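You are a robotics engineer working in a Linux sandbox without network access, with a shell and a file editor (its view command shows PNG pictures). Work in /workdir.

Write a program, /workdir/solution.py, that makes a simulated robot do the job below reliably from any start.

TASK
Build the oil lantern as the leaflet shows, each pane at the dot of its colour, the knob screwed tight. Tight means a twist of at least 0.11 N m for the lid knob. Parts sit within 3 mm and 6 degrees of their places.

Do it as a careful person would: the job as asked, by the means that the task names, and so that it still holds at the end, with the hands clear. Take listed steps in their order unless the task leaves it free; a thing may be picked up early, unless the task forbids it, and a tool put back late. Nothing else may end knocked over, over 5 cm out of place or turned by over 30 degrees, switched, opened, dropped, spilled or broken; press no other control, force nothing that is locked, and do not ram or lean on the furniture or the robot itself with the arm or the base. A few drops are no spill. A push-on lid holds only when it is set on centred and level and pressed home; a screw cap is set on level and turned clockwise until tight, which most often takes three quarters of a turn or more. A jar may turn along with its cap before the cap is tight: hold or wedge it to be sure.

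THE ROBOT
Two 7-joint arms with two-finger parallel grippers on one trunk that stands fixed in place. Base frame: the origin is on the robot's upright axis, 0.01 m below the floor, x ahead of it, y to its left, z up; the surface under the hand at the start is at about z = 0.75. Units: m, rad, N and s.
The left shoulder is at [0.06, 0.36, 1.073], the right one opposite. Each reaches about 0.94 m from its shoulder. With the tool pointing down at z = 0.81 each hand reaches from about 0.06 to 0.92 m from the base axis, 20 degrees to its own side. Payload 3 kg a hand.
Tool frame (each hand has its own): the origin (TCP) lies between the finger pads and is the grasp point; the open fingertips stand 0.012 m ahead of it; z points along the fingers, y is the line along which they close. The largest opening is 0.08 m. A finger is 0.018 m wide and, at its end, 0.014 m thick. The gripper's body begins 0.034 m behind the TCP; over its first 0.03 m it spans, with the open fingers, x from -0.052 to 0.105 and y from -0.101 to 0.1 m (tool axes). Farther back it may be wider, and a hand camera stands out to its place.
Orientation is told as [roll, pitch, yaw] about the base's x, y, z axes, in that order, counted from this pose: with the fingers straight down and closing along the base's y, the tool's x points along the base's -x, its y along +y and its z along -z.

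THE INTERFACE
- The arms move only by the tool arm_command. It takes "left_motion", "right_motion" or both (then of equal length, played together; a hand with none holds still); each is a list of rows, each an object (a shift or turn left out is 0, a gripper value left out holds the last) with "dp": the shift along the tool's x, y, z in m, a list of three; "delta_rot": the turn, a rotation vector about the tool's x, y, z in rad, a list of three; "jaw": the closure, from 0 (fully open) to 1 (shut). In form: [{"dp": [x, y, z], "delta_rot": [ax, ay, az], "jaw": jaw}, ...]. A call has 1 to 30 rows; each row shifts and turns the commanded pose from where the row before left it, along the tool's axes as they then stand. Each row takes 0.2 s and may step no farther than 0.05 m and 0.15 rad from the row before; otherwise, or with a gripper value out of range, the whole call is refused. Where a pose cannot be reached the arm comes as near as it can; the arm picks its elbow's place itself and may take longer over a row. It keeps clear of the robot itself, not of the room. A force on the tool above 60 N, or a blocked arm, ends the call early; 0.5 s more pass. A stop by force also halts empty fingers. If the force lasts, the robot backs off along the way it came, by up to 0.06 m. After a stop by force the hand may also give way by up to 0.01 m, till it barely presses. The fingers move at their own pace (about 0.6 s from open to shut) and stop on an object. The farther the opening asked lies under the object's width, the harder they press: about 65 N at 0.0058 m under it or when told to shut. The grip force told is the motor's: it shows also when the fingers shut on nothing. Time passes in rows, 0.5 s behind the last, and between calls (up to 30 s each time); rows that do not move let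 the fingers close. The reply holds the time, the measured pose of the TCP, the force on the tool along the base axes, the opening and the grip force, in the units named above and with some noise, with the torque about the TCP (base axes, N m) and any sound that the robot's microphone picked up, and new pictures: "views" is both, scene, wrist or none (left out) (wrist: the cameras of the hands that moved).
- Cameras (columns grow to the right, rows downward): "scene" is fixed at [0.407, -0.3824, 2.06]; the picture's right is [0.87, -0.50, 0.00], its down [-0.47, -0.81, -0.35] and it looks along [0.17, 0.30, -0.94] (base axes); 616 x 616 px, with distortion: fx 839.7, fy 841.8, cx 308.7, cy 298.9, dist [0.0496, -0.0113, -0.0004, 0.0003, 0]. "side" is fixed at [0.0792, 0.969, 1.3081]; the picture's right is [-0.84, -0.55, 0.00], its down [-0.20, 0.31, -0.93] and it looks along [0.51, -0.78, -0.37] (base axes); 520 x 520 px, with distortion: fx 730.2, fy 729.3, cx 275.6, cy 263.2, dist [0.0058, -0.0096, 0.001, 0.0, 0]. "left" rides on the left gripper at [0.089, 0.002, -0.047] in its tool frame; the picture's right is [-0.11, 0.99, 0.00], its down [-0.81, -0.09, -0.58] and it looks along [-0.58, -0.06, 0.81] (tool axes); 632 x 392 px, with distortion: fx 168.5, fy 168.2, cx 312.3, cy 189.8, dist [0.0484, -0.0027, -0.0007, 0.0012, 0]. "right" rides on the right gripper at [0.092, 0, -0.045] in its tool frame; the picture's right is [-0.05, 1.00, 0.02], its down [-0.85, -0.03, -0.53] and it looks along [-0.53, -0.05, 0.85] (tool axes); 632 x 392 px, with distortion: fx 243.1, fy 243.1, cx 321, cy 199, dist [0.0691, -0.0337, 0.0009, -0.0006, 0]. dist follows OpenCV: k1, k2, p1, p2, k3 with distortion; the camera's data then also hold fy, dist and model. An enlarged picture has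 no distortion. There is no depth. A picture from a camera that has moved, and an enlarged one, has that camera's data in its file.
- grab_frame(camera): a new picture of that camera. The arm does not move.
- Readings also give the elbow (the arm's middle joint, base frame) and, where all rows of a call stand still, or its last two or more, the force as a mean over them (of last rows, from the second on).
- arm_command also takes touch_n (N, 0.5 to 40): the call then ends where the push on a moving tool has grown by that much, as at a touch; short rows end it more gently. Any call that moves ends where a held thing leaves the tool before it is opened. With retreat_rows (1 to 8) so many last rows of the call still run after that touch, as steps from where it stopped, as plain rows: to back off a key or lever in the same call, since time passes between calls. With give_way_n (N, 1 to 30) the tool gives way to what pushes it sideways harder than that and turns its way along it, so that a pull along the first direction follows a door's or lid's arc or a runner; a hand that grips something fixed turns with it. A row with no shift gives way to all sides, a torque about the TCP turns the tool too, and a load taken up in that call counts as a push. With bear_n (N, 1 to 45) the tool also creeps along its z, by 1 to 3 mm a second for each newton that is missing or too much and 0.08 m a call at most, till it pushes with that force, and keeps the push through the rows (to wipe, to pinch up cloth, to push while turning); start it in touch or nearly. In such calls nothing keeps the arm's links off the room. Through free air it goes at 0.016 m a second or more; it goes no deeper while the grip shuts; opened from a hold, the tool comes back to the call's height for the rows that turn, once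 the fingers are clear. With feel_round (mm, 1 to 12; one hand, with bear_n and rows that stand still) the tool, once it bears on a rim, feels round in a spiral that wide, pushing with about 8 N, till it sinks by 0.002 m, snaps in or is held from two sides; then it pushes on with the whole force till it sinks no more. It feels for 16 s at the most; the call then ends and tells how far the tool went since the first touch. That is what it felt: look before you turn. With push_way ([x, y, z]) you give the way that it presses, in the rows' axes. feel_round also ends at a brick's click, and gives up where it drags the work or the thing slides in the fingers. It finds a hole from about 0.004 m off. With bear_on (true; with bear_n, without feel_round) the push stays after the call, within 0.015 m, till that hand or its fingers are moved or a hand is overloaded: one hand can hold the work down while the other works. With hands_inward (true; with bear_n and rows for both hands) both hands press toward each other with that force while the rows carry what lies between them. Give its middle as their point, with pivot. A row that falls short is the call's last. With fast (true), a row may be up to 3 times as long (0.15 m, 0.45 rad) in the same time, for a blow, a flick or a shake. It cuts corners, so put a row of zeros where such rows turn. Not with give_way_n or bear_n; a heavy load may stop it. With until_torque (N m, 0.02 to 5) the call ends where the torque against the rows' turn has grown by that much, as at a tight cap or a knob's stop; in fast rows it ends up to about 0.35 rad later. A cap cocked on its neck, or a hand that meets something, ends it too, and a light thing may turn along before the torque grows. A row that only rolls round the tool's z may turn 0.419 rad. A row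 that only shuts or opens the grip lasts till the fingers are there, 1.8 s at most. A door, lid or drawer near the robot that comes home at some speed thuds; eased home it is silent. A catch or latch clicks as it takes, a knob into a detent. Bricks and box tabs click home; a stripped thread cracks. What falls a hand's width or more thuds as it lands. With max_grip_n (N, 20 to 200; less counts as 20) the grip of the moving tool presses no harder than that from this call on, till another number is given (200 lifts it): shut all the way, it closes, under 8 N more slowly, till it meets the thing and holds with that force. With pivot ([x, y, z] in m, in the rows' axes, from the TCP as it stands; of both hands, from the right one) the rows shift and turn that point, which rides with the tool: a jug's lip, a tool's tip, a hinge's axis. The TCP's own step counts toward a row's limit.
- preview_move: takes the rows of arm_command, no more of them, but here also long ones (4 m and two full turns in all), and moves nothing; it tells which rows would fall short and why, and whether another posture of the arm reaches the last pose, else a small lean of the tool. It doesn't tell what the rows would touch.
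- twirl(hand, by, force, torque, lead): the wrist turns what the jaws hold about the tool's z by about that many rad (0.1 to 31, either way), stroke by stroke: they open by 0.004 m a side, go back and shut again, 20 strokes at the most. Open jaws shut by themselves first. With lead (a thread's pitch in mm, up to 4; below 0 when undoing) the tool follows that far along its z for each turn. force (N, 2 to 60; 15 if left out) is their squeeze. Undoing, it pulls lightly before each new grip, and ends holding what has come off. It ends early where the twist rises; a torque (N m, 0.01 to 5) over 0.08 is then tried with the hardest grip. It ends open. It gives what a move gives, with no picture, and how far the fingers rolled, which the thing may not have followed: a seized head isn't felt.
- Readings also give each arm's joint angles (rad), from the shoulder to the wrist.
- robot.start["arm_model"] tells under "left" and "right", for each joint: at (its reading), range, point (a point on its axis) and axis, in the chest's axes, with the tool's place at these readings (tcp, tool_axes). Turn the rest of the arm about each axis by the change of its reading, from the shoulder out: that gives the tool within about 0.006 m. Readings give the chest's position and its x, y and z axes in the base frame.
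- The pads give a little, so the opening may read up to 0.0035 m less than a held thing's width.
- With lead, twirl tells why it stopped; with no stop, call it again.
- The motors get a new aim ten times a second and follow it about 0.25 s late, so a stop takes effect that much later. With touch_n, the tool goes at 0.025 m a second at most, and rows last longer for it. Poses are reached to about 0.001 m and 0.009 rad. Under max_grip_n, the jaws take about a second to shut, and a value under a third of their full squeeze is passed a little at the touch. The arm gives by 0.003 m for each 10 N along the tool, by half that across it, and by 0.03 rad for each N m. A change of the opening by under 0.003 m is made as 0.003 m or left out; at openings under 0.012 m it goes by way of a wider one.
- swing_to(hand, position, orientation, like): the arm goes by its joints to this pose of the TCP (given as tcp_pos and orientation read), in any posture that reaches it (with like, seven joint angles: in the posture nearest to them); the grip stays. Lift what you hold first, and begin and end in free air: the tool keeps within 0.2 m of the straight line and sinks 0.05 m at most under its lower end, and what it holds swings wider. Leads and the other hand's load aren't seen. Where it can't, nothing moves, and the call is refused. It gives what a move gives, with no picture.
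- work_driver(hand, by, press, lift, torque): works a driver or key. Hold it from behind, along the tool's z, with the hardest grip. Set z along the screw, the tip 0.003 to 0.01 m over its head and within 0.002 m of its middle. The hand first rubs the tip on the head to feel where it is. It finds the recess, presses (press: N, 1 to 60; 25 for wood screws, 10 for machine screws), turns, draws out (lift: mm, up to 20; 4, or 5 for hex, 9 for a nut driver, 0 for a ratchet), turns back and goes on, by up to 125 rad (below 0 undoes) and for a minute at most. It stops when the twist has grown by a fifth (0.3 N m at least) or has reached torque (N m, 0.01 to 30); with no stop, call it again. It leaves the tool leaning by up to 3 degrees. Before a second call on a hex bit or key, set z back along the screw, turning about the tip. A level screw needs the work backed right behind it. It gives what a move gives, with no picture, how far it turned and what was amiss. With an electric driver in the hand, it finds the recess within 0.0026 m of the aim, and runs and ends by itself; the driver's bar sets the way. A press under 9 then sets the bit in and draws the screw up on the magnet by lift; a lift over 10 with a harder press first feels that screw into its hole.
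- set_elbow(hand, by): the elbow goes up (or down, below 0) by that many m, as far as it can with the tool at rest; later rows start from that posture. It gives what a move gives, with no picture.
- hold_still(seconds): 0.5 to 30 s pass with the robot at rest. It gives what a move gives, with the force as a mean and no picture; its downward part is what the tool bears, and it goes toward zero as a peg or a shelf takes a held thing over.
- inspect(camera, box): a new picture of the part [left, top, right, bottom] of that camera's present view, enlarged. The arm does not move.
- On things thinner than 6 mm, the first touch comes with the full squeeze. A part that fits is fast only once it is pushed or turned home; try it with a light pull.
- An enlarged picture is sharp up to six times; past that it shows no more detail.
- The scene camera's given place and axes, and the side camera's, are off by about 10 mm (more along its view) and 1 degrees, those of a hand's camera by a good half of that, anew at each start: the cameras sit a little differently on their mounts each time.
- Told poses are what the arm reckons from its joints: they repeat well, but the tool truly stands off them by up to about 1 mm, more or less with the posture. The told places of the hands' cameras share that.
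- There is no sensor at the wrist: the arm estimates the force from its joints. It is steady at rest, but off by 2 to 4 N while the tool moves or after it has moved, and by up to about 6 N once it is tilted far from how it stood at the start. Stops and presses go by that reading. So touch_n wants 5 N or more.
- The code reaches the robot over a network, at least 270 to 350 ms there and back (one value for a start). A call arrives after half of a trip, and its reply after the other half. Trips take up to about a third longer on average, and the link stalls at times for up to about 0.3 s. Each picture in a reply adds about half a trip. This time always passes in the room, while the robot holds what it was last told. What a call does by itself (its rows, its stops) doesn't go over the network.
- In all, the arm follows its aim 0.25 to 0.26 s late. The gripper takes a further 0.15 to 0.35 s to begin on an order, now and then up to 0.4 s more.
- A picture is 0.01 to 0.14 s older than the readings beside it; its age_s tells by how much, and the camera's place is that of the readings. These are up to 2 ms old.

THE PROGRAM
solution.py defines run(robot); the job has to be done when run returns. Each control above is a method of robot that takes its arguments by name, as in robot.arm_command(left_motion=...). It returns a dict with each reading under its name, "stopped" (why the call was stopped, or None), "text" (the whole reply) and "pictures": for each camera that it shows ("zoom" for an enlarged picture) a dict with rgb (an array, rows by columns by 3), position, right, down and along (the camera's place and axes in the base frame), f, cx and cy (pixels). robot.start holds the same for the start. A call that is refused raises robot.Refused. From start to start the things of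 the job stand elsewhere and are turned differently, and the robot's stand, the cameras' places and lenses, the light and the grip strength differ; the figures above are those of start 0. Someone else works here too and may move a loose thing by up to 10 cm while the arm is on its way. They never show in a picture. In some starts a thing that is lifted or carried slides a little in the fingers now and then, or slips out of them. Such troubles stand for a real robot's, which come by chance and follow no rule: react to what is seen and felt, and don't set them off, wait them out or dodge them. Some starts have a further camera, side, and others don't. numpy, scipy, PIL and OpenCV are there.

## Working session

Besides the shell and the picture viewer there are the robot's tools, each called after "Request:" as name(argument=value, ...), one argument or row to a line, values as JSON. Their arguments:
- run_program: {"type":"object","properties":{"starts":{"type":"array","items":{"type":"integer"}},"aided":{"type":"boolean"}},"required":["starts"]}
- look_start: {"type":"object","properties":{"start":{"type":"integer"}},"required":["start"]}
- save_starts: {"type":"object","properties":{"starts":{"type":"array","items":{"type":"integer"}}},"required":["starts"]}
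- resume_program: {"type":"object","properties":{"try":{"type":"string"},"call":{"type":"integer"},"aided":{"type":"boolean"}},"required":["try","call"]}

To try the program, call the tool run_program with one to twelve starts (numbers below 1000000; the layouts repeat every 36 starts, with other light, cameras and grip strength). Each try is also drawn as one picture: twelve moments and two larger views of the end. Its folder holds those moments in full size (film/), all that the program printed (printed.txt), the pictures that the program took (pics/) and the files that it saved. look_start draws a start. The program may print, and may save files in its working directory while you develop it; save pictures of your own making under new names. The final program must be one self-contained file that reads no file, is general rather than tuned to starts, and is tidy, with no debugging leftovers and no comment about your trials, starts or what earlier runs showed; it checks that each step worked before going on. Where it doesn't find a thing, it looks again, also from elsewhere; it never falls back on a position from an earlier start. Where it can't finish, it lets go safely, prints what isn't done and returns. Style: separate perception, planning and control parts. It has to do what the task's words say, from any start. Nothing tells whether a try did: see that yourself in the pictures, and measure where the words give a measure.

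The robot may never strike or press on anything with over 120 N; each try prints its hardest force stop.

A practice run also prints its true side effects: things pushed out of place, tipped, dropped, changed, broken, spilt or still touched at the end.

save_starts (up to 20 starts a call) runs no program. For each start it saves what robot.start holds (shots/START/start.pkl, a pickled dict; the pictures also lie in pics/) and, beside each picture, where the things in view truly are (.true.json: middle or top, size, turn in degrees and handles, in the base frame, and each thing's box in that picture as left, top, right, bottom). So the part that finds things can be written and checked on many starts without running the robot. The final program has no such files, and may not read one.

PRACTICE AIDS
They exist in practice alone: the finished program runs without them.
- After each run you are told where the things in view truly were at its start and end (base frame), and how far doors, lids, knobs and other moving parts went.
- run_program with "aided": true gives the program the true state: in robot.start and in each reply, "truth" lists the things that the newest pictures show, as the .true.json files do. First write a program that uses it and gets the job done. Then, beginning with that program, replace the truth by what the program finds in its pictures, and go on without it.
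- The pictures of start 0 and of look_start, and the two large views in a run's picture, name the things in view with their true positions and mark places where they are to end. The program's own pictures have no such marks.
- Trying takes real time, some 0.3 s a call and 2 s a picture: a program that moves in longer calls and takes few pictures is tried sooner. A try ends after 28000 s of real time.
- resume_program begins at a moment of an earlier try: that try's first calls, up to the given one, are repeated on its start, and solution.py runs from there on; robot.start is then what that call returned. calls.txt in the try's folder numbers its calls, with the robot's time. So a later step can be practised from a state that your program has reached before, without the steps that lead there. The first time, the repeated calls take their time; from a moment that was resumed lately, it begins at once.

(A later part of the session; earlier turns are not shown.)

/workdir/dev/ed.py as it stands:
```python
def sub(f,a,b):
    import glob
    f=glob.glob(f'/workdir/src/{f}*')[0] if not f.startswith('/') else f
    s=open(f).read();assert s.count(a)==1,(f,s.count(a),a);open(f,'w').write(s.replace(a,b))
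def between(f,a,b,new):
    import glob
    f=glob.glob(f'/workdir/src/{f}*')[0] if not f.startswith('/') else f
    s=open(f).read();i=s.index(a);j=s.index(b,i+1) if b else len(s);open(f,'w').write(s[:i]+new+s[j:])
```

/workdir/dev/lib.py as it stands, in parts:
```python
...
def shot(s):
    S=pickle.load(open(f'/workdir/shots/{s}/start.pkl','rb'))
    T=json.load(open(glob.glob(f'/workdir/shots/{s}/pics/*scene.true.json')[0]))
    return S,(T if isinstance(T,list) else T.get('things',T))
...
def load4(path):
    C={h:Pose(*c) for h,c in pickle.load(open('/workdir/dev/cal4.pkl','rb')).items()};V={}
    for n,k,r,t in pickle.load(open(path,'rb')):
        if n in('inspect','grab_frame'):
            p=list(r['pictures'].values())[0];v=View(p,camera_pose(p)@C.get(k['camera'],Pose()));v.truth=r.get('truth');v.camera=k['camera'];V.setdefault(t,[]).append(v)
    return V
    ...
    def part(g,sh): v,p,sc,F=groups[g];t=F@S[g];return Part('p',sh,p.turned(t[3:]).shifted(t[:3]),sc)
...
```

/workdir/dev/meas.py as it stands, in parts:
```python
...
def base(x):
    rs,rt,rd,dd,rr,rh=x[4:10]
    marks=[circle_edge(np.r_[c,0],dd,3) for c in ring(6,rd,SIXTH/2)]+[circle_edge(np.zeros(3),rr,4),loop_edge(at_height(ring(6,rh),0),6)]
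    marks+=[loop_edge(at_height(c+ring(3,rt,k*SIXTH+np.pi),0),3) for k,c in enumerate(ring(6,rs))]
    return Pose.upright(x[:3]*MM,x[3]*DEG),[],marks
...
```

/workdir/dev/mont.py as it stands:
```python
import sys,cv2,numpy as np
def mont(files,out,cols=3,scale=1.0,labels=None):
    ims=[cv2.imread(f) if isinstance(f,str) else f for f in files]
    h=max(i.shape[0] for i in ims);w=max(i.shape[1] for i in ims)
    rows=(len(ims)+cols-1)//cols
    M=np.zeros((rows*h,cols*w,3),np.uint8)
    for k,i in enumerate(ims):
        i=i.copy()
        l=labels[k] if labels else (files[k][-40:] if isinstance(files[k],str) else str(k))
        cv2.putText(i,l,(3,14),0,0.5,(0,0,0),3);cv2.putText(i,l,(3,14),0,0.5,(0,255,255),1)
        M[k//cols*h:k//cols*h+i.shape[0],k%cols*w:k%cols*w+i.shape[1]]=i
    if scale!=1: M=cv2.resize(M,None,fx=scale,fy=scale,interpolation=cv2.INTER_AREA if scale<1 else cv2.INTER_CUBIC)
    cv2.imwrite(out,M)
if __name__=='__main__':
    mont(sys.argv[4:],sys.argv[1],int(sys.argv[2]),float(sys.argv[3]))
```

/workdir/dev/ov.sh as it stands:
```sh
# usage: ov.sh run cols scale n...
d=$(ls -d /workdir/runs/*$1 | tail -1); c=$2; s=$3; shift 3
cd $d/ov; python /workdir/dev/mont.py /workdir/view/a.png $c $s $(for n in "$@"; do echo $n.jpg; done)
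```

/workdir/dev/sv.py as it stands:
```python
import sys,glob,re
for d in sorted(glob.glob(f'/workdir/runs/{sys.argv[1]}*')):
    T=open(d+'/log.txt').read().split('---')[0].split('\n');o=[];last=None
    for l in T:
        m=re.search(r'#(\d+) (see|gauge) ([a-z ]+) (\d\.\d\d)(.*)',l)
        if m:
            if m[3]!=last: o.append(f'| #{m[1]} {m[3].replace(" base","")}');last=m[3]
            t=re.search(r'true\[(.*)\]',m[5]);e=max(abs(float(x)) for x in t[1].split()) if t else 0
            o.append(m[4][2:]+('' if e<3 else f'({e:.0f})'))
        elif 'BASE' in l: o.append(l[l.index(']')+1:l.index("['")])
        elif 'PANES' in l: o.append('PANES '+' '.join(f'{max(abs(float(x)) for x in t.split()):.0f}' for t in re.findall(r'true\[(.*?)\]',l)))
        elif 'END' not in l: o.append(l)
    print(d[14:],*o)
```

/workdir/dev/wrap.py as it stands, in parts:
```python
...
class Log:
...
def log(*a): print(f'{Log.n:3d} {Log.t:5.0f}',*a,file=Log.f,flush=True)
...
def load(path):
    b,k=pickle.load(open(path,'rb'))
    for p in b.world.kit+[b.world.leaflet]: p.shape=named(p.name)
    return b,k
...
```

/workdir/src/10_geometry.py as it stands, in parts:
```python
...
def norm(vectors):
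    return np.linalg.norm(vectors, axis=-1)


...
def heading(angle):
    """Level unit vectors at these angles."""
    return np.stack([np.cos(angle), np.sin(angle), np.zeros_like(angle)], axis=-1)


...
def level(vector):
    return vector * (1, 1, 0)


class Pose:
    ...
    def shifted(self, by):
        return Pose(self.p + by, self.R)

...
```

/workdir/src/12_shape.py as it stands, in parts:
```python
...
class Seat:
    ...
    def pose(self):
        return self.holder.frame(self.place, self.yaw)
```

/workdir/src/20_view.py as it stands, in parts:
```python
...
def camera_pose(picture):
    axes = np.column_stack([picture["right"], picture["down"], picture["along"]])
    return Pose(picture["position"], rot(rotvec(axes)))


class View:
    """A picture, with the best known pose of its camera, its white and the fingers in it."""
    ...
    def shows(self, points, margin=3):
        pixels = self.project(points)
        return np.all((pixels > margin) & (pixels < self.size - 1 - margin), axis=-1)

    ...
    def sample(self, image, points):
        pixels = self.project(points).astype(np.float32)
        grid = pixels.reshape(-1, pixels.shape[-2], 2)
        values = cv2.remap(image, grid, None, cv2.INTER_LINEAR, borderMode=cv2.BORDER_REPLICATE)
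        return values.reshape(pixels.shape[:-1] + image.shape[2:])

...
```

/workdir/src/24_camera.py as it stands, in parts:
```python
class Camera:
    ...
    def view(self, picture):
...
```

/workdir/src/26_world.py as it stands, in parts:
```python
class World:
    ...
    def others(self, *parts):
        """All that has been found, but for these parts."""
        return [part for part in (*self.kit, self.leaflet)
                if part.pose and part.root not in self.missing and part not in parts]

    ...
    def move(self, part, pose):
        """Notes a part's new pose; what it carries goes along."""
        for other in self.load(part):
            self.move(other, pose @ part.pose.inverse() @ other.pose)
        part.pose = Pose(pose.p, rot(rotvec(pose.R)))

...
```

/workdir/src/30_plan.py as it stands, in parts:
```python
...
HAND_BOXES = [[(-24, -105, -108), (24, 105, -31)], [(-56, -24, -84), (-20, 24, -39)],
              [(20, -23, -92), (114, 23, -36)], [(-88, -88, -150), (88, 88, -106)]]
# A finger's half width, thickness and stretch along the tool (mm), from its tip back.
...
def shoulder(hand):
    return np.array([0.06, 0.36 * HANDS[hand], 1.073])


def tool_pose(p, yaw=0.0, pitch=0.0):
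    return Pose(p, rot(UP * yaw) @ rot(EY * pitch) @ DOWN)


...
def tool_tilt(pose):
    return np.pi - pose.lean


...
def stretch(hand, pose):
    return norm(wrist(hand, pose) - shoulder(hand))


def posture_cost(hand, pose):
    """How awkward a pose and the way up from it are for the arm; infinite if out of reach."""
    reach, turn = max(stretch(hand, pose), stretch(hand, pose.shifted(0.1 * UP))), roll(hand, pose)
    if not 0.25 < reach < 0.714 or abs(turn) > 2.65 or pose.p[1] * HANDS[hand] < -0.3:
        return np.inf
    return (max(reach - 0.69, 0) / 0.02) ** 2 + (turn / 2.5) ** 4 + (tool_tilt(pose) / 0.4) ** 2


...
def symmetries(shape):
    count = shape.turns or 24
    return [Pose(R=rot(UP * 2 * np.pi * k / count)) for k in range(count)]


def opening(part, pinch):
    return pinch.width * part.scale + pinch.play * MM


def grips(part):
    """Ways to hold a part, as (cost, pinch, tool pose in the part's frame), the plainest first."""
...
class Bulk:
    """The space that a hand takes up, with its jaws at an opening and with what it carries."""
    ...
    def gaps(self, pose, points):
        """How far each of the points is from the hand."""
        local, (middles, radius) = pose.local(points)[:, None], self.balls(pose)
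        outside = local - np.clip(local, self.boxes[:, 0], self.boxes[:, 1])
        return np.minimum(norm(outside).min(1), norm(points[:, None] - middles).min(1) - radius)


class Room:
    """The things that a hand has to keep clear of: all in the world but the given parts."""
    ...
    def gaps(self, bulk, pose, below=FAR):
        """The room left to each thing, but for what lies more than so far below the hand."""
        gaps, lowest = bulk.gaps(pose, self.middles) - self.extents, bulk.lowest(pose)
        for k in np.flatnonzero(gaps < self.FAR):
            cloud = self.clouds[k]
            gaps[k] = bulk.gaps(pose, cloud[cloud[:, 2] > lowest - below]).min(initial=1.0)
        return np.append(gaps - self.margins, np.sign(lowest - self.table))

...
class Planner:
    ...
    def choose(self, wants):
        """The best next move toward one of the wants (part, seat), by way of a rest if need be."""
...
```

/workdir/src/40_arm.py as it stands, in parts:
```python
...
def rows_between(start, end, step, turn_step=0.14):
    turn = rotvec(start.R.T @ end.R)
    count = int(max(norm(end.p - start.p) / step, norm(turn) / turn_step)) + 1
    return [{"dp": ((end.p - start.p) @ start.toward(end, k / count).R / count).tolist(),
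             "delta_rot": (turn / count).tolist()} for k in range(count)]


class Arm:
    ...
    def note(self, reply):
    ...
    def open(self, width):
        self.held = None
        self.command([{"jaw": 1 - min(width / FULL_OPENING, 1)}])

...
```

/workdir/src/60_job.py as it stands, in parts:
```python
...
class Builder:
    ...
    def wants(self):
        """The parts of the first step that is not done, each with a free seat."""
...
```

```bash
cd /workdir && cat > dev/lg.sh <<'F'
# lg.sh run from to [width]
awk -v a=$2 -v b=$3 '$1>=a && $1<=b' /workdir/runs/$1/log.txt | grep -v -e '---' | sed -E 's/ +/ /g; s/\[ /[/g; s/ [0-9.]+s$//; s/stopped in row//; s/the (left|right) tool went since the first touch/went/' | cut -d' ' -f1-40 | cut -c1-${4:-120}
F
sh dev/lg.sh 022_start11 270 279; echo; sh dev/lg.sh 022_start9 248 266; echo; sh dev/lg.sh 022_start1 268 274;  echo; sh dev/lg.sh 022_start1 455 472; echo; sh dev/lg.sh 022_start9 122 126
```

```text
270 499 #113 see post 0.75 d[0.4 -0.2 -0.1] r[-0. -0. 0.] true[-0.4 -1.2 -0.7]
271 501 settle [-0.3 -0.4 -0.4] [0.1 0.1 0.1]
272 504 reached [0.6 -0.7 0.7] [0.1 0.1 0.1]
273 505 shut post 18.0
275 507 #114 held post 0.65 d[-0.1 0.1 -0. ] r[0.1 0. -0. ] true[-0.4 -1.1 -0.7]
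276 509 ! left [0.7544, 0.3201, 0.9746] [-0.2, -0.5, -0.5] 0.0  4 (left hand): the held thing left the tool; the command
276 509 TROUBLE advance the post is not where it was
279 515 #115 see base 0.92 d[0.1 0.4 -0. ] r[-0. 0. -0.]

248 452 #111 held post 0.50 d[-0.2 -0.6 -0.1] r[-1.1 -0.5 -0.2] true[-1.3 1.3 -2.3]
250 460 #112 see base 0.91 d[0.5 -0.2 0.2] r[0. -0. -0.]
251 460 #113 held post 0.62 d[-0. 0. -0.] r[-0.2 0. -0. ] true[1. 0. -2.1]
253 464 #114 see base 0.84 d[-0.3 0.1 0.1] r[0. -0. -0.]
254 464 #115 held post 0.66 d[-0.1 -0.3 0. ] r[-0.3 0. 0.1] true[0.2 0.6 -2.3]
258 469 settle [1.3 -0.1 -0.2] [-0.2 -0.1 -0.2]
259 471 ! right [0.5999, -0.1935, 0.8256] [-0.3, 0.0, -2.8] 0.0182  4 (right hand): touch
259 471 touched [0.6 0.2 12.8] [-0.3 -0.1 -0.2]
260 481 ! right [0.5965, -0.2011, 0.8143] [7.2, 1.6, 6.0] 0.0182 went: [-0.0037, -0.0077, -0.0001]
263 484 #116 see post 0.18 d[0.3 4.7 0.1] r[0. 0.1 -0.3] true[2.6 11.2 -0.5]
263 484 TROUBLE advance the post is not where it was
266 490 #117 see base 0.77 d[-1.8 -7.1 0. ] r[0. -0. -1.]

269 489 #114 see base 0.83 d[0.2 -0.3 -0. ] r[-0. -0. 0.]
270 489 #115 held post 0.40 d[0.2 -0. 0.1] r[-0. -0.1 -0.1] true[2.1 -2.2 23.7]
274 496 TROUBLE settle the left hand falls short

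456 782 #183 held blue pane 0.87 d[-0. -0. -0.1] r[0. -0. 0.4] true[-0.7 -0. 1.8]
458 787 #184 see base 0.87 d[-0.2 -0.3 -0.1] r[0. 0. 0.1]
459 787 #185 held blue pane 0.81 d[0. 0. -0.1] r[-0.1 -0. 0.1] true[-3.6 -0. 1.1]
461 789 #186 see base 0.86 d[0. -0.1 -0.1] r[0. 0. -0.]
462 789 #187 held blue pane 0.84 d[-0. -0. -0.1] r[-0. -0. 0.] true[-3.5 0. 1.7]
466 794 settle [-0.4 -0.1 -0.2] [-0. -0.1 0.1]
468 803 reached [-0.9 0.4 2.4] [0.1 -0. 0.1]
471 806 #188 see blue pane 0.96 d[-2.6 0.7 0.1] r[0. 0. 0.3] true[-5.3 -0.4 1.7]
471 806 PLACED blue pane [-2.6 0.7 0.1] 0.3
471 806 TROUBLE advance the blue pane does not sit right
471 806 PLAN blue pane right cost 3.8 w2.8 tilt 0 roll -1.2 at [0.598 0.037 0.751] -> base

122 265 #54 see cup 0.88 d[-0. -0.3 0.1] r[-0.1 -0.1 0. ] true[-0.1 -0.8 1.3]
122 265 PLACED cup [-0. -0.3 0.1] 0.1
122 265 PLAN candle left cost 0.0 w35.7 tilt 0 roll 1.1 at [0.362 0.05 0.733] -> cup
124 270 #55 see candle 0.08 d[0.2 -7.2 -0. ] r[0. -0. -0.] true[-331.9 -42.9 1.5]
125 270 #56 see candle 0.07 d[-0.1 5.9 -0. ] r[0. -0. -0.] true[-332.3 -29.7 1.5]
125 270 TROUBLE advance the candle is not where it was
```

```bash
cd /workdir && sh dev/lg.sh 022_start1 258 268; echo; sh dev/lg.sh 022_start1 430 456 | grep -e '#' -e PLA; grep BASE runs/022_start1/log.txt | cut -c1-420; sh dev/ov.sh 022_start1 3 0.68 113 115 186 187 188 183
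```

```text
259 472 #110 see post 0.74 d[0.1 -0.1 -0.1] r[0. 0.1 -0.3] true[0.2 0.7 0.7]
260 474 settle [0. 0. 0.2] [0. -0.1 0.1]
261 477 reached [0.4 0. 0.2] [0.1 -0.2 0.1]
262 478 shut post 18.1
264 480 #111 held post 0.45 d[1.6 -2.9 4.5] r[-2.4 -1.3 -0. ] true[0.4 -0.2 24.2]
266 484 #112 see base 0.90 d[0.7 0.6 -0.4] r[0. 0. -0.]
267 484 #113 held post 0.46 d[0.1 0. 0. ] r[0. -0.1 0. ] true[1.6 -0.9 24.3]

430 745 #174 held yellow pane 0.87 d[0. 0.5 -0.6] r[0.2 0.2 1. ] true[-0.8 1. 0.4]
432 749 #175 see base 0.87 d[-0.4 -0.5 -0.1] r[-0. 0. -0.]
433 749 #176 held yellow pane 0.87 d[-0. -0. -0.] r[-0. 0. 0.1] true[-1.3 0. 1.1]
435 751 #177 see base 0.88 d[0.1 0.2 0. ] r[0. 0. 0.]
436 751 #178 held yellow pane 0.90 d[-0. -0. -0.] r[-0. 0. -0.] true[-1.6 0.8 1.4]
445 768 #179 see yellow pane 0.89 d[0.6 -0.8 -0. ] r[0. 0.1 -0.3] true[-2. -0.4 1.6]
445 768 PLACED yellow pane [0.6 -0.8 -0. ] 0.3
445 768 PLAN blue pane right cost 2.5 w2.8 tilt 0 roll 0.7 at [0.735 -0.135 0.739] -> base
447 771 #180 see pane rack 0.79 d[0.1 -0.6 0.4] r[0. 0. 0.]
448 771 #181 see blue pane 0.93 d[0. -0.5 -0.1] r[-0. 0.2 -0.1] true[-1.1 0. 1.3]
450 774 #182 see blue pane 0.92 d[0.1 -0.2 -0.1] r[-0. 0. -0.] true[-1. -0.2 1.2]
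456 782 #183 held blue pane 0.87 d[-0. -0. -0.1] r[0. -0. 0.4] true[-0.7 -0. 1.8]
 43   108 BASE [ 0.612 -0.014  0.734] 1.0275 [1.03] ['green', 'blue', 'purple', 'red', 'orange', 'yellow'] [(array([ 0.984, -2.353, -5.072]), array([-0.235, -0.462, -0.623])), (array([ 2.728, -0.846,  0.881]), array([-0.641,  0.488, -0.569]))]
```

View /workdir/view/a.png

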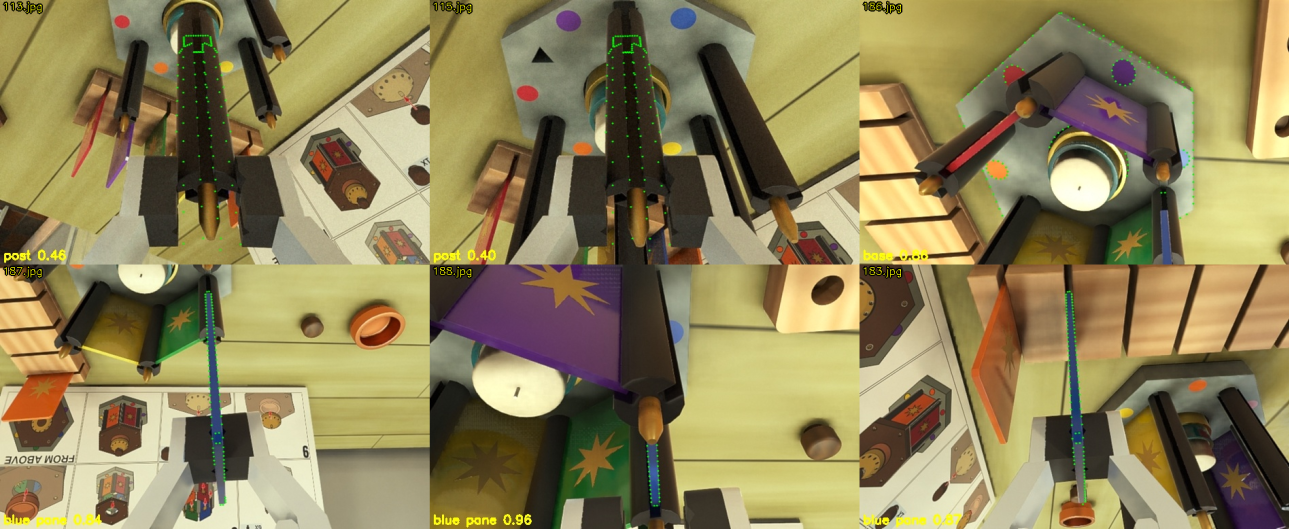

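```bash
cd /workdir && cat > dev/held.py <<'F'
import sys,glob,re
for d in sorted(glob.glob(f'/workdir/runs/{sys.argv[1]}*')):
    o=[];n=0
    for l in open(d+'/log.txt'):
        n+=' shut ' in l
        m=re.search(r'#(\d+) held ([a-z ]+) (\d\.\d\d) d\[(.*?)\] r\[(.*?)\](?: true\[(.*?)\])?',l)
        if m:
            f=lambda s:[round(float(x)) for x in (s or '0').split()]
            if max(map(abs,f(m[6])))>2.5 or max(map(abs,f(m[4])+f(m[5])))>1.5 or float(m[3])<0.5: o.append(f'#{m[1]} {m[2][:4]} {m[3]} d{f(m[4])} r{f(m[5])} e{f(m[6])}'.replace(', ',','))
    print(d[14:],n,'grips',*o[:12])
F
python dev/held.py 022; python dev/sv.py 022 | cut -c1-520
```

```text
022_start1 31 grips #40 dish 0.84 d[0,0,0] r[0,0,0] e[1,0,3] #42 dish 0.84 d[0,0,0] r[0,0,0] e[0,-1,3] #44 dish 0.86 d[0,0,0] r[0,0,0] e[1,0,3] #48 cup 0.86 d[0,0,0] r[0,0,0] e[0,1,3] #51 cup 0.87 d[0,0,0] r[0,0,0] e[-1,0,3] #53 cup 0.87 d[0,0,0] r[0,0,0] e[-1,0,3] #60 cand 0.83 d[0,0,-5] r[1,0,0] e[0,-1,2] #62 cand 0.92 d[0,0,0] r[0,0,0] e[0,0,3] #100 post 0.48 d[0,0,0] r[0,0,0] e[0,0,1] #111 post 0.45 d[2,-3,4] r[-2,-1,0] e[0,0,24] #113 post 0.46 d[0,0,0] r[0,0,0] e[2,-1,24] #115 post 0.40 d[0,0,0] r[0,0,0] e[2,-2,24]
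022_start10 11 grips #144 post 0.58 d[0,0,-15] r[0,0,0] e[1,1,-1]
022_start11 9 grips
022_start2 11 grips
022_start3 27 grips #49 cup 0.81 d[0,0,0] r[0,0,0] e[0,0,3] #99 post 0.45 d[0,-1,1] r[0,0,0] e[0,1,0]
022_start5 6 grips #59 dish 0.79 d[0,1,-4] r[1,0,0] e[0,0,0] #111 dish 0.77 d[0,1,-5] r[1,0,0] e[0,0,0]
022_start6 0 grips
022_start7 0 grips
022_start8 16 grips #127 post 0.28 d[0,2,-16] r[1,0,0] e[-1,0,2] #129 post 0.33 d[0,0,0] r[0,0,0] e[-1,0,3] #131 post 0.49 d[1,-1,-3] r[0,0,0] e[1,0,-1]
022_start9 7 grips
022_start1 | #1 scene 92 | #2 left 94 86 96 98 92 98 97 95 94 | #11 right 87 85 92 98 98 98 94 93  1.0275 [1.03]  | #19 base 92 | #20 crown 79 | #21 post rack 59 25 40 36 27 | #26 pane rack 76 | #27 lid 42 30 83 | #30 cup 90(4) | #31 bowl 78 | #32 dish 82(4) | #33 candle 95(4) | #34 knob 94 | #35 pane rack 63 62 66 PANES 2 2 2 2 2 3  71   163 
022_start10 | #1 scene 91 | #2 left 94 86 96 97 91 97 98 97 92 | #11 right 92 81 97 97 98 91 98 95 91  1.0692 [1.072]  | #20 base 93 | #21 crown 85 | #22 post rack 55 34 27 28 34 | #27 pane rack 67 56 43 55 26 | #32 lid 88 | #33 cup 86 | #34 bowl 79 | #35 dish 83 | #36 candle 65(129) 37(18) | #38 knob 97 | #39 pane rack 69 65 67 PANES 1 1 0 1 0 1  78   183 PLAN knob left cost 1.2 w22.8 tilt 8 roll 0.9 at [0.77  0.079 0.735] -> table 0.4s | #42 knob 96 89  83   203    settle [ 0.1 -0.4 -0.4] [ 0.   0.1 -0.1]  84   2
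022_start11 | #1 scene 95 | #2 left 95 92 95 98 89 98 98 96 91 | #11 right 89 85 98 98 98 89  1.0362 [1.044]  | #17 base 95 | #18 crown 89 | #19 post rack 59 19 40 27 34 | #24 pane rack 70 | #25 lid 37 85 | #27 cup 88 | #28 bowl 74 | #29 dish 85 | #30 candle 99 | #31 knob 92 | #32 pane rack 60 67 72 PANES 0 0 1 0 0 1  66   160 PLAN knob left cost 2.9 w22.8 tilt 15 roll 0.8 at [0.856 0.111 0.741] -> table 0.3s | #35 knob 94 86  72   184    settle [ 0.1  0.  -1.5] [ 0.1 -0.   0. ]  73   186    reached [-0.5 -0.2 -1.8
022_start2 | #1 scene 96 | #2 left 91 89 95 97 97 97 94 93 | #10 right 90 87 96 98 97 90 97 97 90  1.0535 [1.051]  | #19 base 95 | #20 crown 87 | #21 post rack 60 37 28 30 33 | #26 pane rack 78 | #27 lid 43 87 | #29 cup 88 | #30 bowl 79 | #31 dish 84 | #32 candle 97 | #33 knob 63 89 | #35 pane rack 69 65 67 PANES 0 1 1 1 1 0  71   170 PLAN knob left cost 0.4 w22.8 tilt 0 roll 1.2 at [0.729 0.089 0.742] -> table 0.2s | #38 knob 89 78  76   192    settle [ 0.2  0.2 -0.8] [0.1 0.1 0.1]  77   193    reached [-0.3 -0.3 
022_start3 | #1 scene 96 | #2 left 94 90 93 98 91 98 98 97 90 | #11 right 92 92 97 98 98 94 98 96 91  1.0283 [1.03]  | #20 base 96 | #21 crown 95 | #22 post rack 63 29 33 30 35 | #27 pane rack 79 | #28 lid 40 89 | #30 cup 86 | #31 bowl 80 | #32 dish 76 | #33 candle 94 | #34 knob 51 93 | #36 pane rack 67 65 74 PANES 0 0 0 0 0 0  75   183 
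022_start5 | #1 scene 95 | #2 left 94 87 92 97 90 97 97 96 90 | #11 right 92 92 96 98 98 92 98 96 91  1.0472 [1.051]  | #20 base 94 | #21 crown 83 | #22 post rack 61 31 38 25 34 | #27 pane rack 73 | #28 lid 80 | #29 cup 80 | #30 bowl 81 | #31 dish 85 | #32 candle 66(122) 83 | #34 knob 81 | #35 pane rack 74 59 65 PANES 1 1 1 1 2 1  74   187 PLAN knob left cost 0.4 w22.8 tilt 0 roll 1.1 at [0.761 0.098 0.731] -> table 0.3s | #38 knob 86 05  78   206 PLAN knob left cost 0.4 w22.8 tilt 0 roll 1.1 at [0.761 0.099 0.731]
022_start6 | #1 scene 95 | #2 left 89 84 88  11    29    ! left [0.639, -0.1325, 0.9144] [0.0, -0.2, 0.5] 0.0799 left hand out of reach, approached as far as the arm can: row 11 (row 11: the arm is stretched; short by 0.002 m and 0.052 rad)  12    30    ! left [0.6371, -0.1317, 0.914] [-0.5, 1.2, 0.3] 0.0799 left hand out of reach, approached as far as the arm can: row 1 (row 1: the arm is stretched; short by 0.002 m and 0.087 rad) 95 87 97 98 86 | #10 right 93 91 92 98 98 90 98 96 90  1.0639 [1.065]  | #19 base 95
022_start7 | #1 scene 95 | #2 left 85 96 97  11    32 TROUBLE find_base the left camera does not show the base well enough  11    32 Traceback (most recent call last):   File "/workdir/dev/wrap.py", line 75, in run     else: L.run(Proxy())           ~~~~~^^^^^^^^^   File "/workdir/src/60_job.py", line 204, in run     Builder(robot).build()     ~~~~~~~~~~~~~~~~~~~~^^   File "/workdir/src/60_job.py", line 49, in build     self.scout.get_bearings()     ~~~~~~~~~~~~~~~~~~~~~~~^^   File "/workdir/src/50_scout.py", line 
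022_start8 | #1 scene 92 | #2 left 91 87 97 98 93 98 98 92 92 | #11 right 95 89 96 98 98 90 98 93  0.9901 [0.994]  | #19 base 92 | #20 crown 85 | #21 post rack 64 10 08 09 09 | #26 pane rack 75 | #27 lid 35 33 83 | #30 cup 88 | #31 bowl 74 | #32 dish 78 | #33 candle 93 | #34 knob 93 | #35 pane rack 68 64 PANES 1 1 1 1 1 1  70   179 PLAN knob left cost 0.7 w22.8 tilt 0 roll 1.3 at [0.782 0.187 0.734] -> table 0.3s | #37 knob 96 87  76   205    settle [-0.4 -0.1 -0.1] [ 0.1 -0.1  0. ]  77   207    reached [-0.1 -0.2 
022_start9 | #1 scene 94 | #2 left 91 84 96 98 91 98 97 92 93 | #11 right 92 83 94 98 98 90 98 94 92  1.0041 [1.008]  | #20 base 92 | #21 crown 83 | #22 post rack 62 36 38 09 32 | #27 pane rack 71 | #28 lid 83 | #29 cup 84 | #30 bowl 37 74 | #32 dish 83 | #33 candle 72(332) | #34 knob 83 | #35 pane rack 75 64 60 PANES 1 1 1 0 0 0  75   186 
```

```bash
cd /workdir && python - <<'F'
import glob,re,numpy as np
np.set_printoptions(precision=2,suppress=True)
A=[];P=[]
for f in glob.glob('runs/022*/log.txt'):
    s=None;held=None
    for l in open(f):
        m=re.search(r'(settle|reached|touched) \[(.*?)\] \[(.*?)\]',l)
        if ' shut ' in l: held=l.split()[3]
        if 'PLAN' in l: held=None
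        if m:
            v=np.array((m[2]+' '+m[3]).split(),float)
            if m[1]=='settle': s=v
            elif held is None: A.append(np.r_[s,v])
            elif held=='post': P.append(np.r_[s[:2],v[:3]])
A=np.array(A);print(len(A),A.mean(0),A.std(0),[np.corrcoef(A[:,k],A[:,6+k])[0,1].round(2) for k in range(6)],sep='\n')
P=np.array(P);print(len(P),P[P[:,4]>6])
F
cat > solution.py <<'F'
import sys; sys.path.insert(0,'/workdir/dev')
import wrap as W
from lib import *
def job(b):
    arm=b.body.arms['right'];R=W.Log.robot
    arm.move(tool_pose((0.62,-0.2,0.95),0.3))
    for z,tilt,side in [(0.76,0,0),(0.95,0,0),(0.76,0.4,0),(0.76,0.7,0),(0.9,0.7,0),(0.8,0.5,0.8),(0.8,0.7,1.57),(0.8,-0.7,0)]:
        lo,hi=0.55,1.0
        for _ in range(8):
            r=(lo+hi)/2;p=tool_pose(level(shoulder('right'))+r*heading(np.array(0.35))+UP*z,0.35+side,-tilt)
            rows=rows_between(arm.aim,p,0.045);t=R.preview_move(right_motion=rows)['text']
            if 'every row' in t: lo=r;s=stretch('right',p)
            else: hi=r;why=t
        W.log(z,tilt,side,round(lo,3),round(s,4),why[-230:])
def run(robot): W.run(robot,job=job)
F
```

```text
102
[ 0.01 -0.   -0.06 -0.    0.02 -0.01 -0.    0.02 -0.03 -0.01 -0.   -0.01]
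[0.32 0.35 0.47 0.16 0.17 0.17 0.41 0.42 0.47 0.14 0.15 0.16]
[np.float64(0.22), np.float64(0.35), np.float64(0.48), np.float64(0.71), np.float64(0.64), np.float64(0.85)]
40 [[-0.9  0.5 -0.5  0.1 15.2]
 [-0.1  0.1 -0.1  0.3 15.3]
 [-0.4 -0.6  0.  -0.2 13.1]
 [ 0.1  0.2 -0.4 -0.  14.4]
 [-0.1 -0.4  0.3  0.3 14.3]
 [-0.   0.1 -0.   0.3 13.1]
 [ 0.  -0.1  0.4  0.1 14.4]
 [-0.   0.2 -0.2  0.3 16.8]
 [-0.2  1.   0.8  0.5 13.9]
 [-0.1  0.1  0.3 -0.3 13.7]
 [ 1.3 -0.1  0.6  0.2 12.8]]
```

Request:
run_program(
  starts=[5],
  aided=true,
)

```text
start 5: the program ran to its end; ended at 25 s after 65 calls; force stops 0; side effects: none; picture: runs/026_start5/film.png
truly, at the start (base frame, m): grooved post middle [0.619, -0.127, 0.793], turned 141.0 degrees; grooved post middle [0.615, -0.178, 0.793], turned -93.0 degrees; grooved post middle [0.668, -0.131, 0.793], turned 31.0 degrees; grooved post middle [0.664, -0.181, 0.793], turned -108.0 degrees; grooved post middle [0.717, -0.134, 0.793], turned 27.0 degrees; grooved post middle [0.713, -0.185, 0.793], turned -62.0 degrees; red pane middle [0.54, 0.189, 0.777], turned 103.0 degrees; orange pane middle [0.642, 0.213, 0.777], turned 103.0 degrees; yellow pane middle [0.608, 0.205, 0.777], turned -77.0 degrees; green pane middle [0.711, 0.23, 0.777], turned 103.0 degrees; blue pane middle [0.574, 0.197, 0.777], turned -77.0 degrees; purple pane middle [0.677, 0.221, 0.777], turned 103.0 degrees; drip dish middle [0.801, -0.293, 0.739], turned 56.0 degrees; candle cup middle [0.762, 0.258, 0.743], turned 166.0 degrees; votive candle middle [0.707, 0.375, 0.748], turned 167.0 degrees; lantern crown middle [0.558, -0.302, 0.736], turned 128.0 degrees
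truly, at the end (base frame, m): grooved post middle [0.619, -0.127, 0.793], turned 141.0 degrees; grooved post middle [0.615, -0.178, 0.793], turned -93.0 degrees; grooved post middle [0.668, -0.131, 0.793], turned 31.0 degrees; grooved post middle [0.664, -0.181, 0.793], turned -108.0 degrees; grooved post middle [0.717, -0.134, 0.793], turned 27.0 degrees; grooved post middle [0.713, -0.185, 0.793], turned -62.0 degrees; red pane middle [0.54, 0.189, 0.777], turned 103.0 degrees; orange pane middle [0.642, 0.213, 0.777], turned 103.0 degrees; yellow pane middle [0.608, 0.205, 0.777], turned -77.0 degrees; green pane middle [0.711, 0.23, 0.777], turned 103.0 degrees; blue pane middle [0.574, 0.197, 0.777], turned -77.0 degrees; purple pane middle [0.677, 0.221, 0.777], turned 103.0 degrees; drip dish middle [0.801, -0.293, 0.739], turned 56.0 degrees; candle cup middle [0.762, 0.258, 0.743], turned 166.0 degrees; votive candle middle [0.707, 0.375, 0.748], turned 167.0 degrees; lantern crown middle [0.558, -0.302, 0.736], turned 128.0 degrees
```

```bash
cd /workdir && cat runs/026_start5/log.txt | cut -c1-280
```

```text
  1     1 0.76 0 0 0.801 0.7212 right hand would fall short: row 7 (row 7: the arm is stretched; short by 0.004 m and 0.0 rad; no clear posture reaches the last pose from here; it does with the tool turned by [0.175, -0.489, 0.0] rad about the base axes)
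  1     1 0.95 0 0 0.805 0.7218 right hand would fall short: row 6 (row 6: the arm is stretched; short by 0.004 m and 0.0 rad; no clear posture reaches the last pose from here; it does with the tool turned by [0.471, -0.227, 0.0] rad about the base axes)
  1     1 0.76 0.4 0 0.866 0.7219 right hand would fall short: row 8 (row 8: the arm is stretched; short by 0.005 m and 0.0 rad; no clear posture reaches the last pose from here)
  1     1 0.76 0.7 0 0.889 0.7203 right hand would fall short: row 9 (row 9: the arm is stretched; short by 0.003 m and 0.0 rad; no clear posture reaches the last pose from here)
  1     1 0.9 0.7 0 0.919 0.722 right hand would fall short: row 8 (row 8: the arm is stretched; short by 0.005 m and 0.0 rad; no clear posture reaches the last pose from here)
  1     1 0.8 0.5 0.8 0.861 0.7206 right hand would fall short: row 8 (row 8: the arm is stretched; short by 0.003 m and 0.0 rad; no clear posture reaches the last pose from here)
  1     1 0.8 0.7 1.57 0.791 0.722 right hand would fall short: row 13 (row 13: the arm is stretched; short by 0.003 m and 0.017 rad; no clear posture reaches the last pose from here; it does with the tool turned by [0.14, -0.384, -0.332] rad about the base axes)
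  1     1 0.8 -0.7 0 0.654 0.7221 right hand would fall short: row 6 (row 6: the arm is stretched; short by 0.004 m and 0.017 rad; no clear posture reaches the last pose from here; it does with the tool turned by [0.087, -0.244, 0.0] rad about the base axes)
  1     1 END
  1     1 real 19 cpu 1
```

```bash
cd /workdir && cat > dev/why.py <<'F'
from lib import *
import wrap as W
def why(b,part):
    room=Room(b.world,part);names=[p.name for p in b.world.others(part)]+['table'];o=[]
    for (c,pinch,grip),hand in itertools.product(grips(part),HANDS):
        bulk=Bulk(hand,opening(part,pinch))
        for t in symmetries(part.shape):
            p=part.pose@t@grip
            if posture_cost(hand,p)<np.inf:
                g=room.gaps(bulk,p,0);o.append((round(g.min()/MM,1),names[g.argmin()],hand,pinch.width,pinch.tips,round(tool_tilt(p)/DEG),round(stretch(hand,p),3)))
    print(part.name,part.pose.p,'base',b.world.base.pose.p,len(o),*[' '.join(map(str,x)) for x in sorted(o)[::-1][:4]],sep='\n  ')
if __name__=='__main__':
    last=lambda r:W.load(max(glob.glob(f'/workdir/runs/{r}/snap/*'),key=lambda f:int(f.split('/')[-1][:-4])))[0]
    b=last('022_start6');why(b,b.world.dish)
    b=last('022_start8');why(b,b.wants()[0][0])
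    b=last('018_start0')
    try:
        while b.wants():
            p=b.planner.choose(b.wants());p.part.pose=p.seat.pose;p.part.seat=p.seat if p.seat.holder.shape else None
    except Trouble:
        for p,s in b.wants(): why(b,p)
        print(b.world.leaflet.pose.p,b.world.leaflet.pose.yaw)
F
cd dev; python why.py; python - <<'F'
from ed import *
sub('30',"[(-88, -88, -150), (88, 88, -106)]]","[(-46, -46, -150), (46, 46, -100)],\n              [(-28, -90, -150), (28, -40, -100)]]")
F
python why.py
```

```text
dish
  [0.866 0.011 0.746]
  base
  [ 0.673 -0.137  0.746]
  39
  -25.6 post right 52.1 5.6 45 0.709
  -25.9 post right 52.1 5.6 45 0.709
  -34.7 post right 52.1 5.6 45 0.713
  -34.8 post left 52.1 5.6 37 0.706
green pane
  [0.779 0.005 0.738]
  base
  [0.686 0.105 0.734]
  35
  0.0 post right 49.3 55 52 0.618
  0.0 post right 49.3 55 45 0.619
  0.0 post right 49.3 55 37 0.625
  0.0 post right 49.3 55 37 0.625
green pane
  [ 0.85  -0.095  0.755]
  base
  [0.721 0.05  0.75 ]
  12
  30.7 post right 49.3 55 15 0.697
  30.7 post right 49.3 55 15 0.697
  28.7 post right 49.3 55 23 0.677
  28.7 post right 49.3 55 23 0.677
red pane
  [ 0.916 -0.084  0.755]
  base
  [0.721 0.05  0.75 ]
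  6
  0.0 pane rack right 49.3 55 53 0.702
  0.0 pane rack right 49.3 55 45 0.705
  0.0 green pane right 49.3 55 53 0.702
  0.0 green pane right 49.3 55 45 0.705
[0.921 0.074 0.75 ] 0.26179938779914946
dish
  [0.866 0.011 0.746]
  base
  [ 0.673 -0.137  0.746]
  39
  -25.6 post right 52.1 5.6 45 0.709
  -25.9 post right 52.1 5.6 45 0.709
  -34.7 post right 52.1 5.6 45 0.713
  -34.8 post left 52.1 5.6 37 0.706
green pane
  [0.779 0.005 0.738]
  base
  [0.686 0.105 0.734]
  35
  0.0 post right 49.3 55 52 0.618
  0.0 post right 49.3 55 45 0.619
  0.0 post right 49.3 55 37 0.625
  0.0 post right 49.3 55 37 0.625
green pane
  [ 0.85  -0.095  0.755]
  base
  [0.721 0.05  0.75 ]
  12
  30.7 post right 49.3 55 15 0.697
  30.7 post right 49.3 55 15 0.697
  28.7 post right 49.3 55 23 0.677
  28.7 post right 49.3 55 23 0.677
red pane
  [ 0.916 -0.084  0.755]
  base
  [0.721 0.05  0.75 ]
  6
  0.0 pane rack right 49.3 55 53 0.702
  0.0 pane rack right 49.3 55 45 0.705
  0.0 green pane right 49.3 55 53 0.702
  0.0 green pane right 49.3 55 45 0.705
[0.921 0.074 0.75 ] 0.26179938779914946
```

View /workdir/start0/pics/000_side.png

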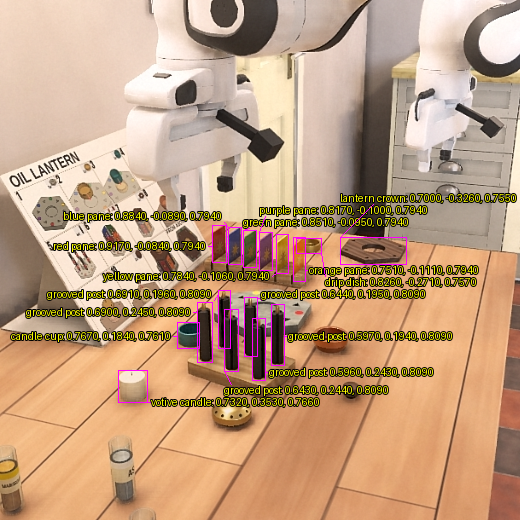

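```bash
cd /workdir && sh dev/lg.sh 022_start2 92 101; ls runs/022_start2/pics | head -5; ls runs/022_start2/pics | grep scene; python - <<'F'
import sys; sys.path.insert(0,'dev')
from lib import *
ims=[]
for s in (2,3,5,10,12,13,16,17):
    S,T=shot(s);p=S['pictures']['scene'];v=View(p,camera_pose(p))
    y,x=np.meshgrid(np.arange(0.8,-0.7,-0.0025),np.arange(1.05,0.25,-0.0025))
    im=v.sample(v.rgb,np.dstack([x,y,0*x+0.74]))[...,::-1].copy();cv2.putText(im,str(s),(5,25),0,0.8,(0,255,255),2);ims.append(im)
cv2.imwrite('view/a.png',np.vstack([np.hstack(ims[k:k+2]) for k in range(0,8,2)]))
F
```

```text
 93 219 #45 see dish 0.84 d[-0.1 -0.5 -0.2] r[0. -0. -0.] true[-0.3 -0.9 2.3]
 97 224 TROUBLE settle the left hand falls short
 97 224 PLAN dish left cost 0.0 w52.1 tilt 0 roll -0.3 at [0.587 0.397 0.742] -> base
 99 226 #46 see dish 0.87 d[0.2 0.5 -0.3] r[0. -0. 0.] true[-0.1 -0.4 2. ]
100 229 ! left [0.5865, 0.3973, 0.7824] [0.7, -0.9, 0.3] 0.0692 stops so far: 1, the hardest at 60 N  6 (left hand): the
100 229 TROUBLE advance the left hand met something on its way
100 229 PLAN dish left cost 0.0 w52.1 tilt 0 roll -0.3 at [0.587 0.398 0.742] -> base
101 231 ! left [0.5878, 0.3982, 0.8849] [-0.3, -1.4, -0.7] 0.0692 stops so far: 1, the hardest at 60 N
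000_left.json
000_left.png
000_right.json
000_right.png
000_scene.json
000_scene.json
000_scene.png
004_scene.json
004_scene.png
060_scene.json
060_scene.png
```

View /workdir/view/a.png

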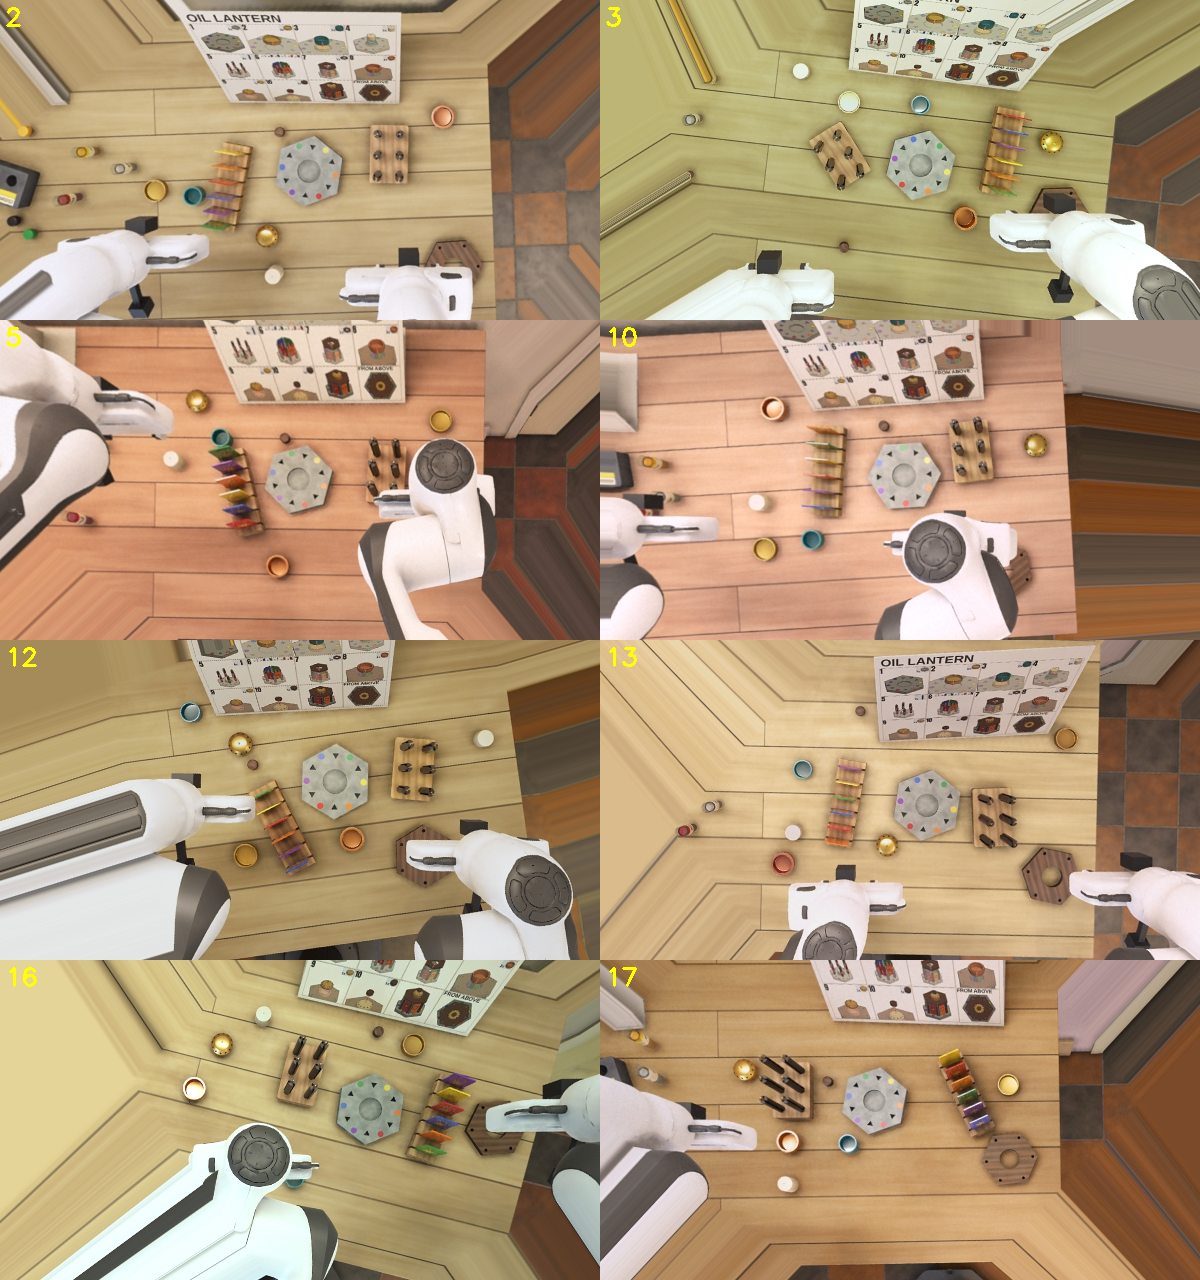

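```bash
cd /workdir && cat > solution.py <<'F'
import sys; sys.path.insert(0,'/workdir/dev')
import wrap as W
from lib import *
def job(b):
    arm=b.body.arms['right'];R=arm.robot
    def swing(p,like):
        e=Rotation.from_matrix(p.R@DOWN).as_euler('xyz')
        arm.note(R.swing_to(hand='right',position=p.p.tolist(),orientation=e.tolist(),like=like));arm.aim=p
    for p,like in [(tool_pose((0.66,0.04,1.0),1.3),[-0.2,0.8,1.2,1.5,-0.8,1.2,-0.5]),(tool_pose((0.6,-0.2,1.0),0.5),[1.3,0.3,-1.2,2,0.4,1.0,-0.5]),(tool_pose((0.84,-0.2,1.0),1.0,-0.5),[-0.3,1,1,1.2,-0.5,1.2,-0.5])]:
        arm.move(p);swing(p,like);W.log('swung')
        for by in (0.3,0.3): R.set_elbow(hand='right',by=by);W.log('set')
        arm.move(arm.aim.shifted(UP*0.01));W.log((arm.pose.p-p.p)/MM)
def run(robot): W.run(robot,job=job)
F
cat > dev/t8.py <<'F'
from lib import *
def oddities(view,table):
    cell=2.5*MM
    y,x=np.meshgrid(np.arange(0.8,-0.7,-cell),np.arange(1.05,0.25,-cell));grid=np.dstack([x,y,0*x+table])
    plan=view.sample(view.rgb,grid)
    near,far=(np.log(cv2.medianBlur(plan,k)+20.0) for k in (5,41))
    d=near-far;light=d.mean(2)
    odd=((norm(d-light[...,None])>0.08)|(light>0.2)|(light<-0.6))&view.shows(grid)
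    odd=cv2.morphologyEx(odd.astype(np.uint8),cv2.MORPH_OPEN,np.ones((3,3)))>0
    return plan,odd
ims=[]
for s in (2,3,5,8,10,11):
    f=f'/workdir/runs/022_start{s}/pics/004_scene';p=json.load(open(f+'.json'));p['rgb']=cv2.imread(f+'.png')[...,::-1].copy()
    im,odd=oddities(View(p,camera_pose(p)),0.74);im=im[...,::-1].copy()
    cv2.drawContours(im,cv2.findContours(odd.astype(np.uint8),cv2.RETR_LIST,1)[0],-1,(255,0,255),1);ims.append(im)
cv2.imwrite('/workdir/view/a.png',np.vstack([np.hstack(ims[k:k+2]) for k in range(0,6,2)]))
F
cd dev && python t8.py
```

```text
(no output)
```

Request:
run_program(
  starts=[5],
  aided=true,
)

```text
start 5: the program ran to its end; ended at 28 s after 15 calls; force stops 0; side effects: none; picture: runs/027_start5/film.png
truly, at the start (base frame, m): grooved post middle [0.619, -0.127, 0.793], turned 141.0 degrees; grooved post middle [0.615, -0.178, 0.793], turned -93.0 degrees; grooved post middle [0.668, -0.131, 0.793], turned 31.0 degrees; grooved post middle [0.664, -0.181, 0.793], turned -108.0 degrees; grooved post middle [0.717, -0.134, 0.793], turned 27.0 degrees; grooved post middle [0.713, -0.185, 0.793], turned -62.0 degrees; red pane middle [0.54, 0.189, 0.777], turned 103.0 degrees; orange pane middle [0.642, 0.213, 0.777], turned 103.0 degrees; yellow pane middle [0.608, 0.205, 0.777], turned -77.0 degrees; green pane middle [0.711, 0.23, 0.777], turned 103.0 degrees; blue pane middle [0.574, 0.197, 0.777], turned -77.0 degrees; purple pane middle [0.677, 0.221, 0.777], turned 103.0 degrees; drip dish middle [0.801, -0.293, 0.739], turned 56.0 degrees; candle cup middle [0.762, 0.258, 0.743], turned 166.0 degrees; votive candle middle [0.707, 0.375, 0.748], turned 167.0 degrees; lantern crown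 middle [0.558, -0.302, 0.736], turned 128.0 degrees
truly, at the end (base frame, m): grooved post middle [0.619, -0.127, 0.793], turned 141.0 degrees; grooved post middle [0.615, -0.178, 0.793], turned -93.0 degrees; grooved post middle [0.668, -0.131, 0.793], turned 31.0 degrees; grooved post middle [0.664, -0.181, 0.793], turned -108.0 degrees; grooved post middle [0.717, -0.134, 0.793], turned 27.0 degrees; grooved post middle [0.713, -0.185, 0.793], turned -62.0 degrees; red pane middle [0.54, 0.189, 0.777], turned 103.0 degrees; orange pane middle [0.642, 0.213, 0.777], turned 103.0 degrees; yellow pane middle [0.608, 0.205, 0.777], turned -77.0 degrees; green pane middle [0.711, 0.23, 0.777], turned 103.0 degrees; blue pane middle [0.574, 0.197, 0.777], turned -77.0 degrees; purple pane middle [0.677, 0.221, 0.777], turned 103.0 degrees; drip dish middle [0.801, -0.293, 0.739], turned 56.0 degrees; candle cup middle [0.762, 0.258, 0.743], turned 166.0 degrees; votive candle middle [0.707, 0.375, 0.748], turned 167.0 degrees; lantern crown middle [0.558, -0.302, 0.736], turned 128.0 degrees
```

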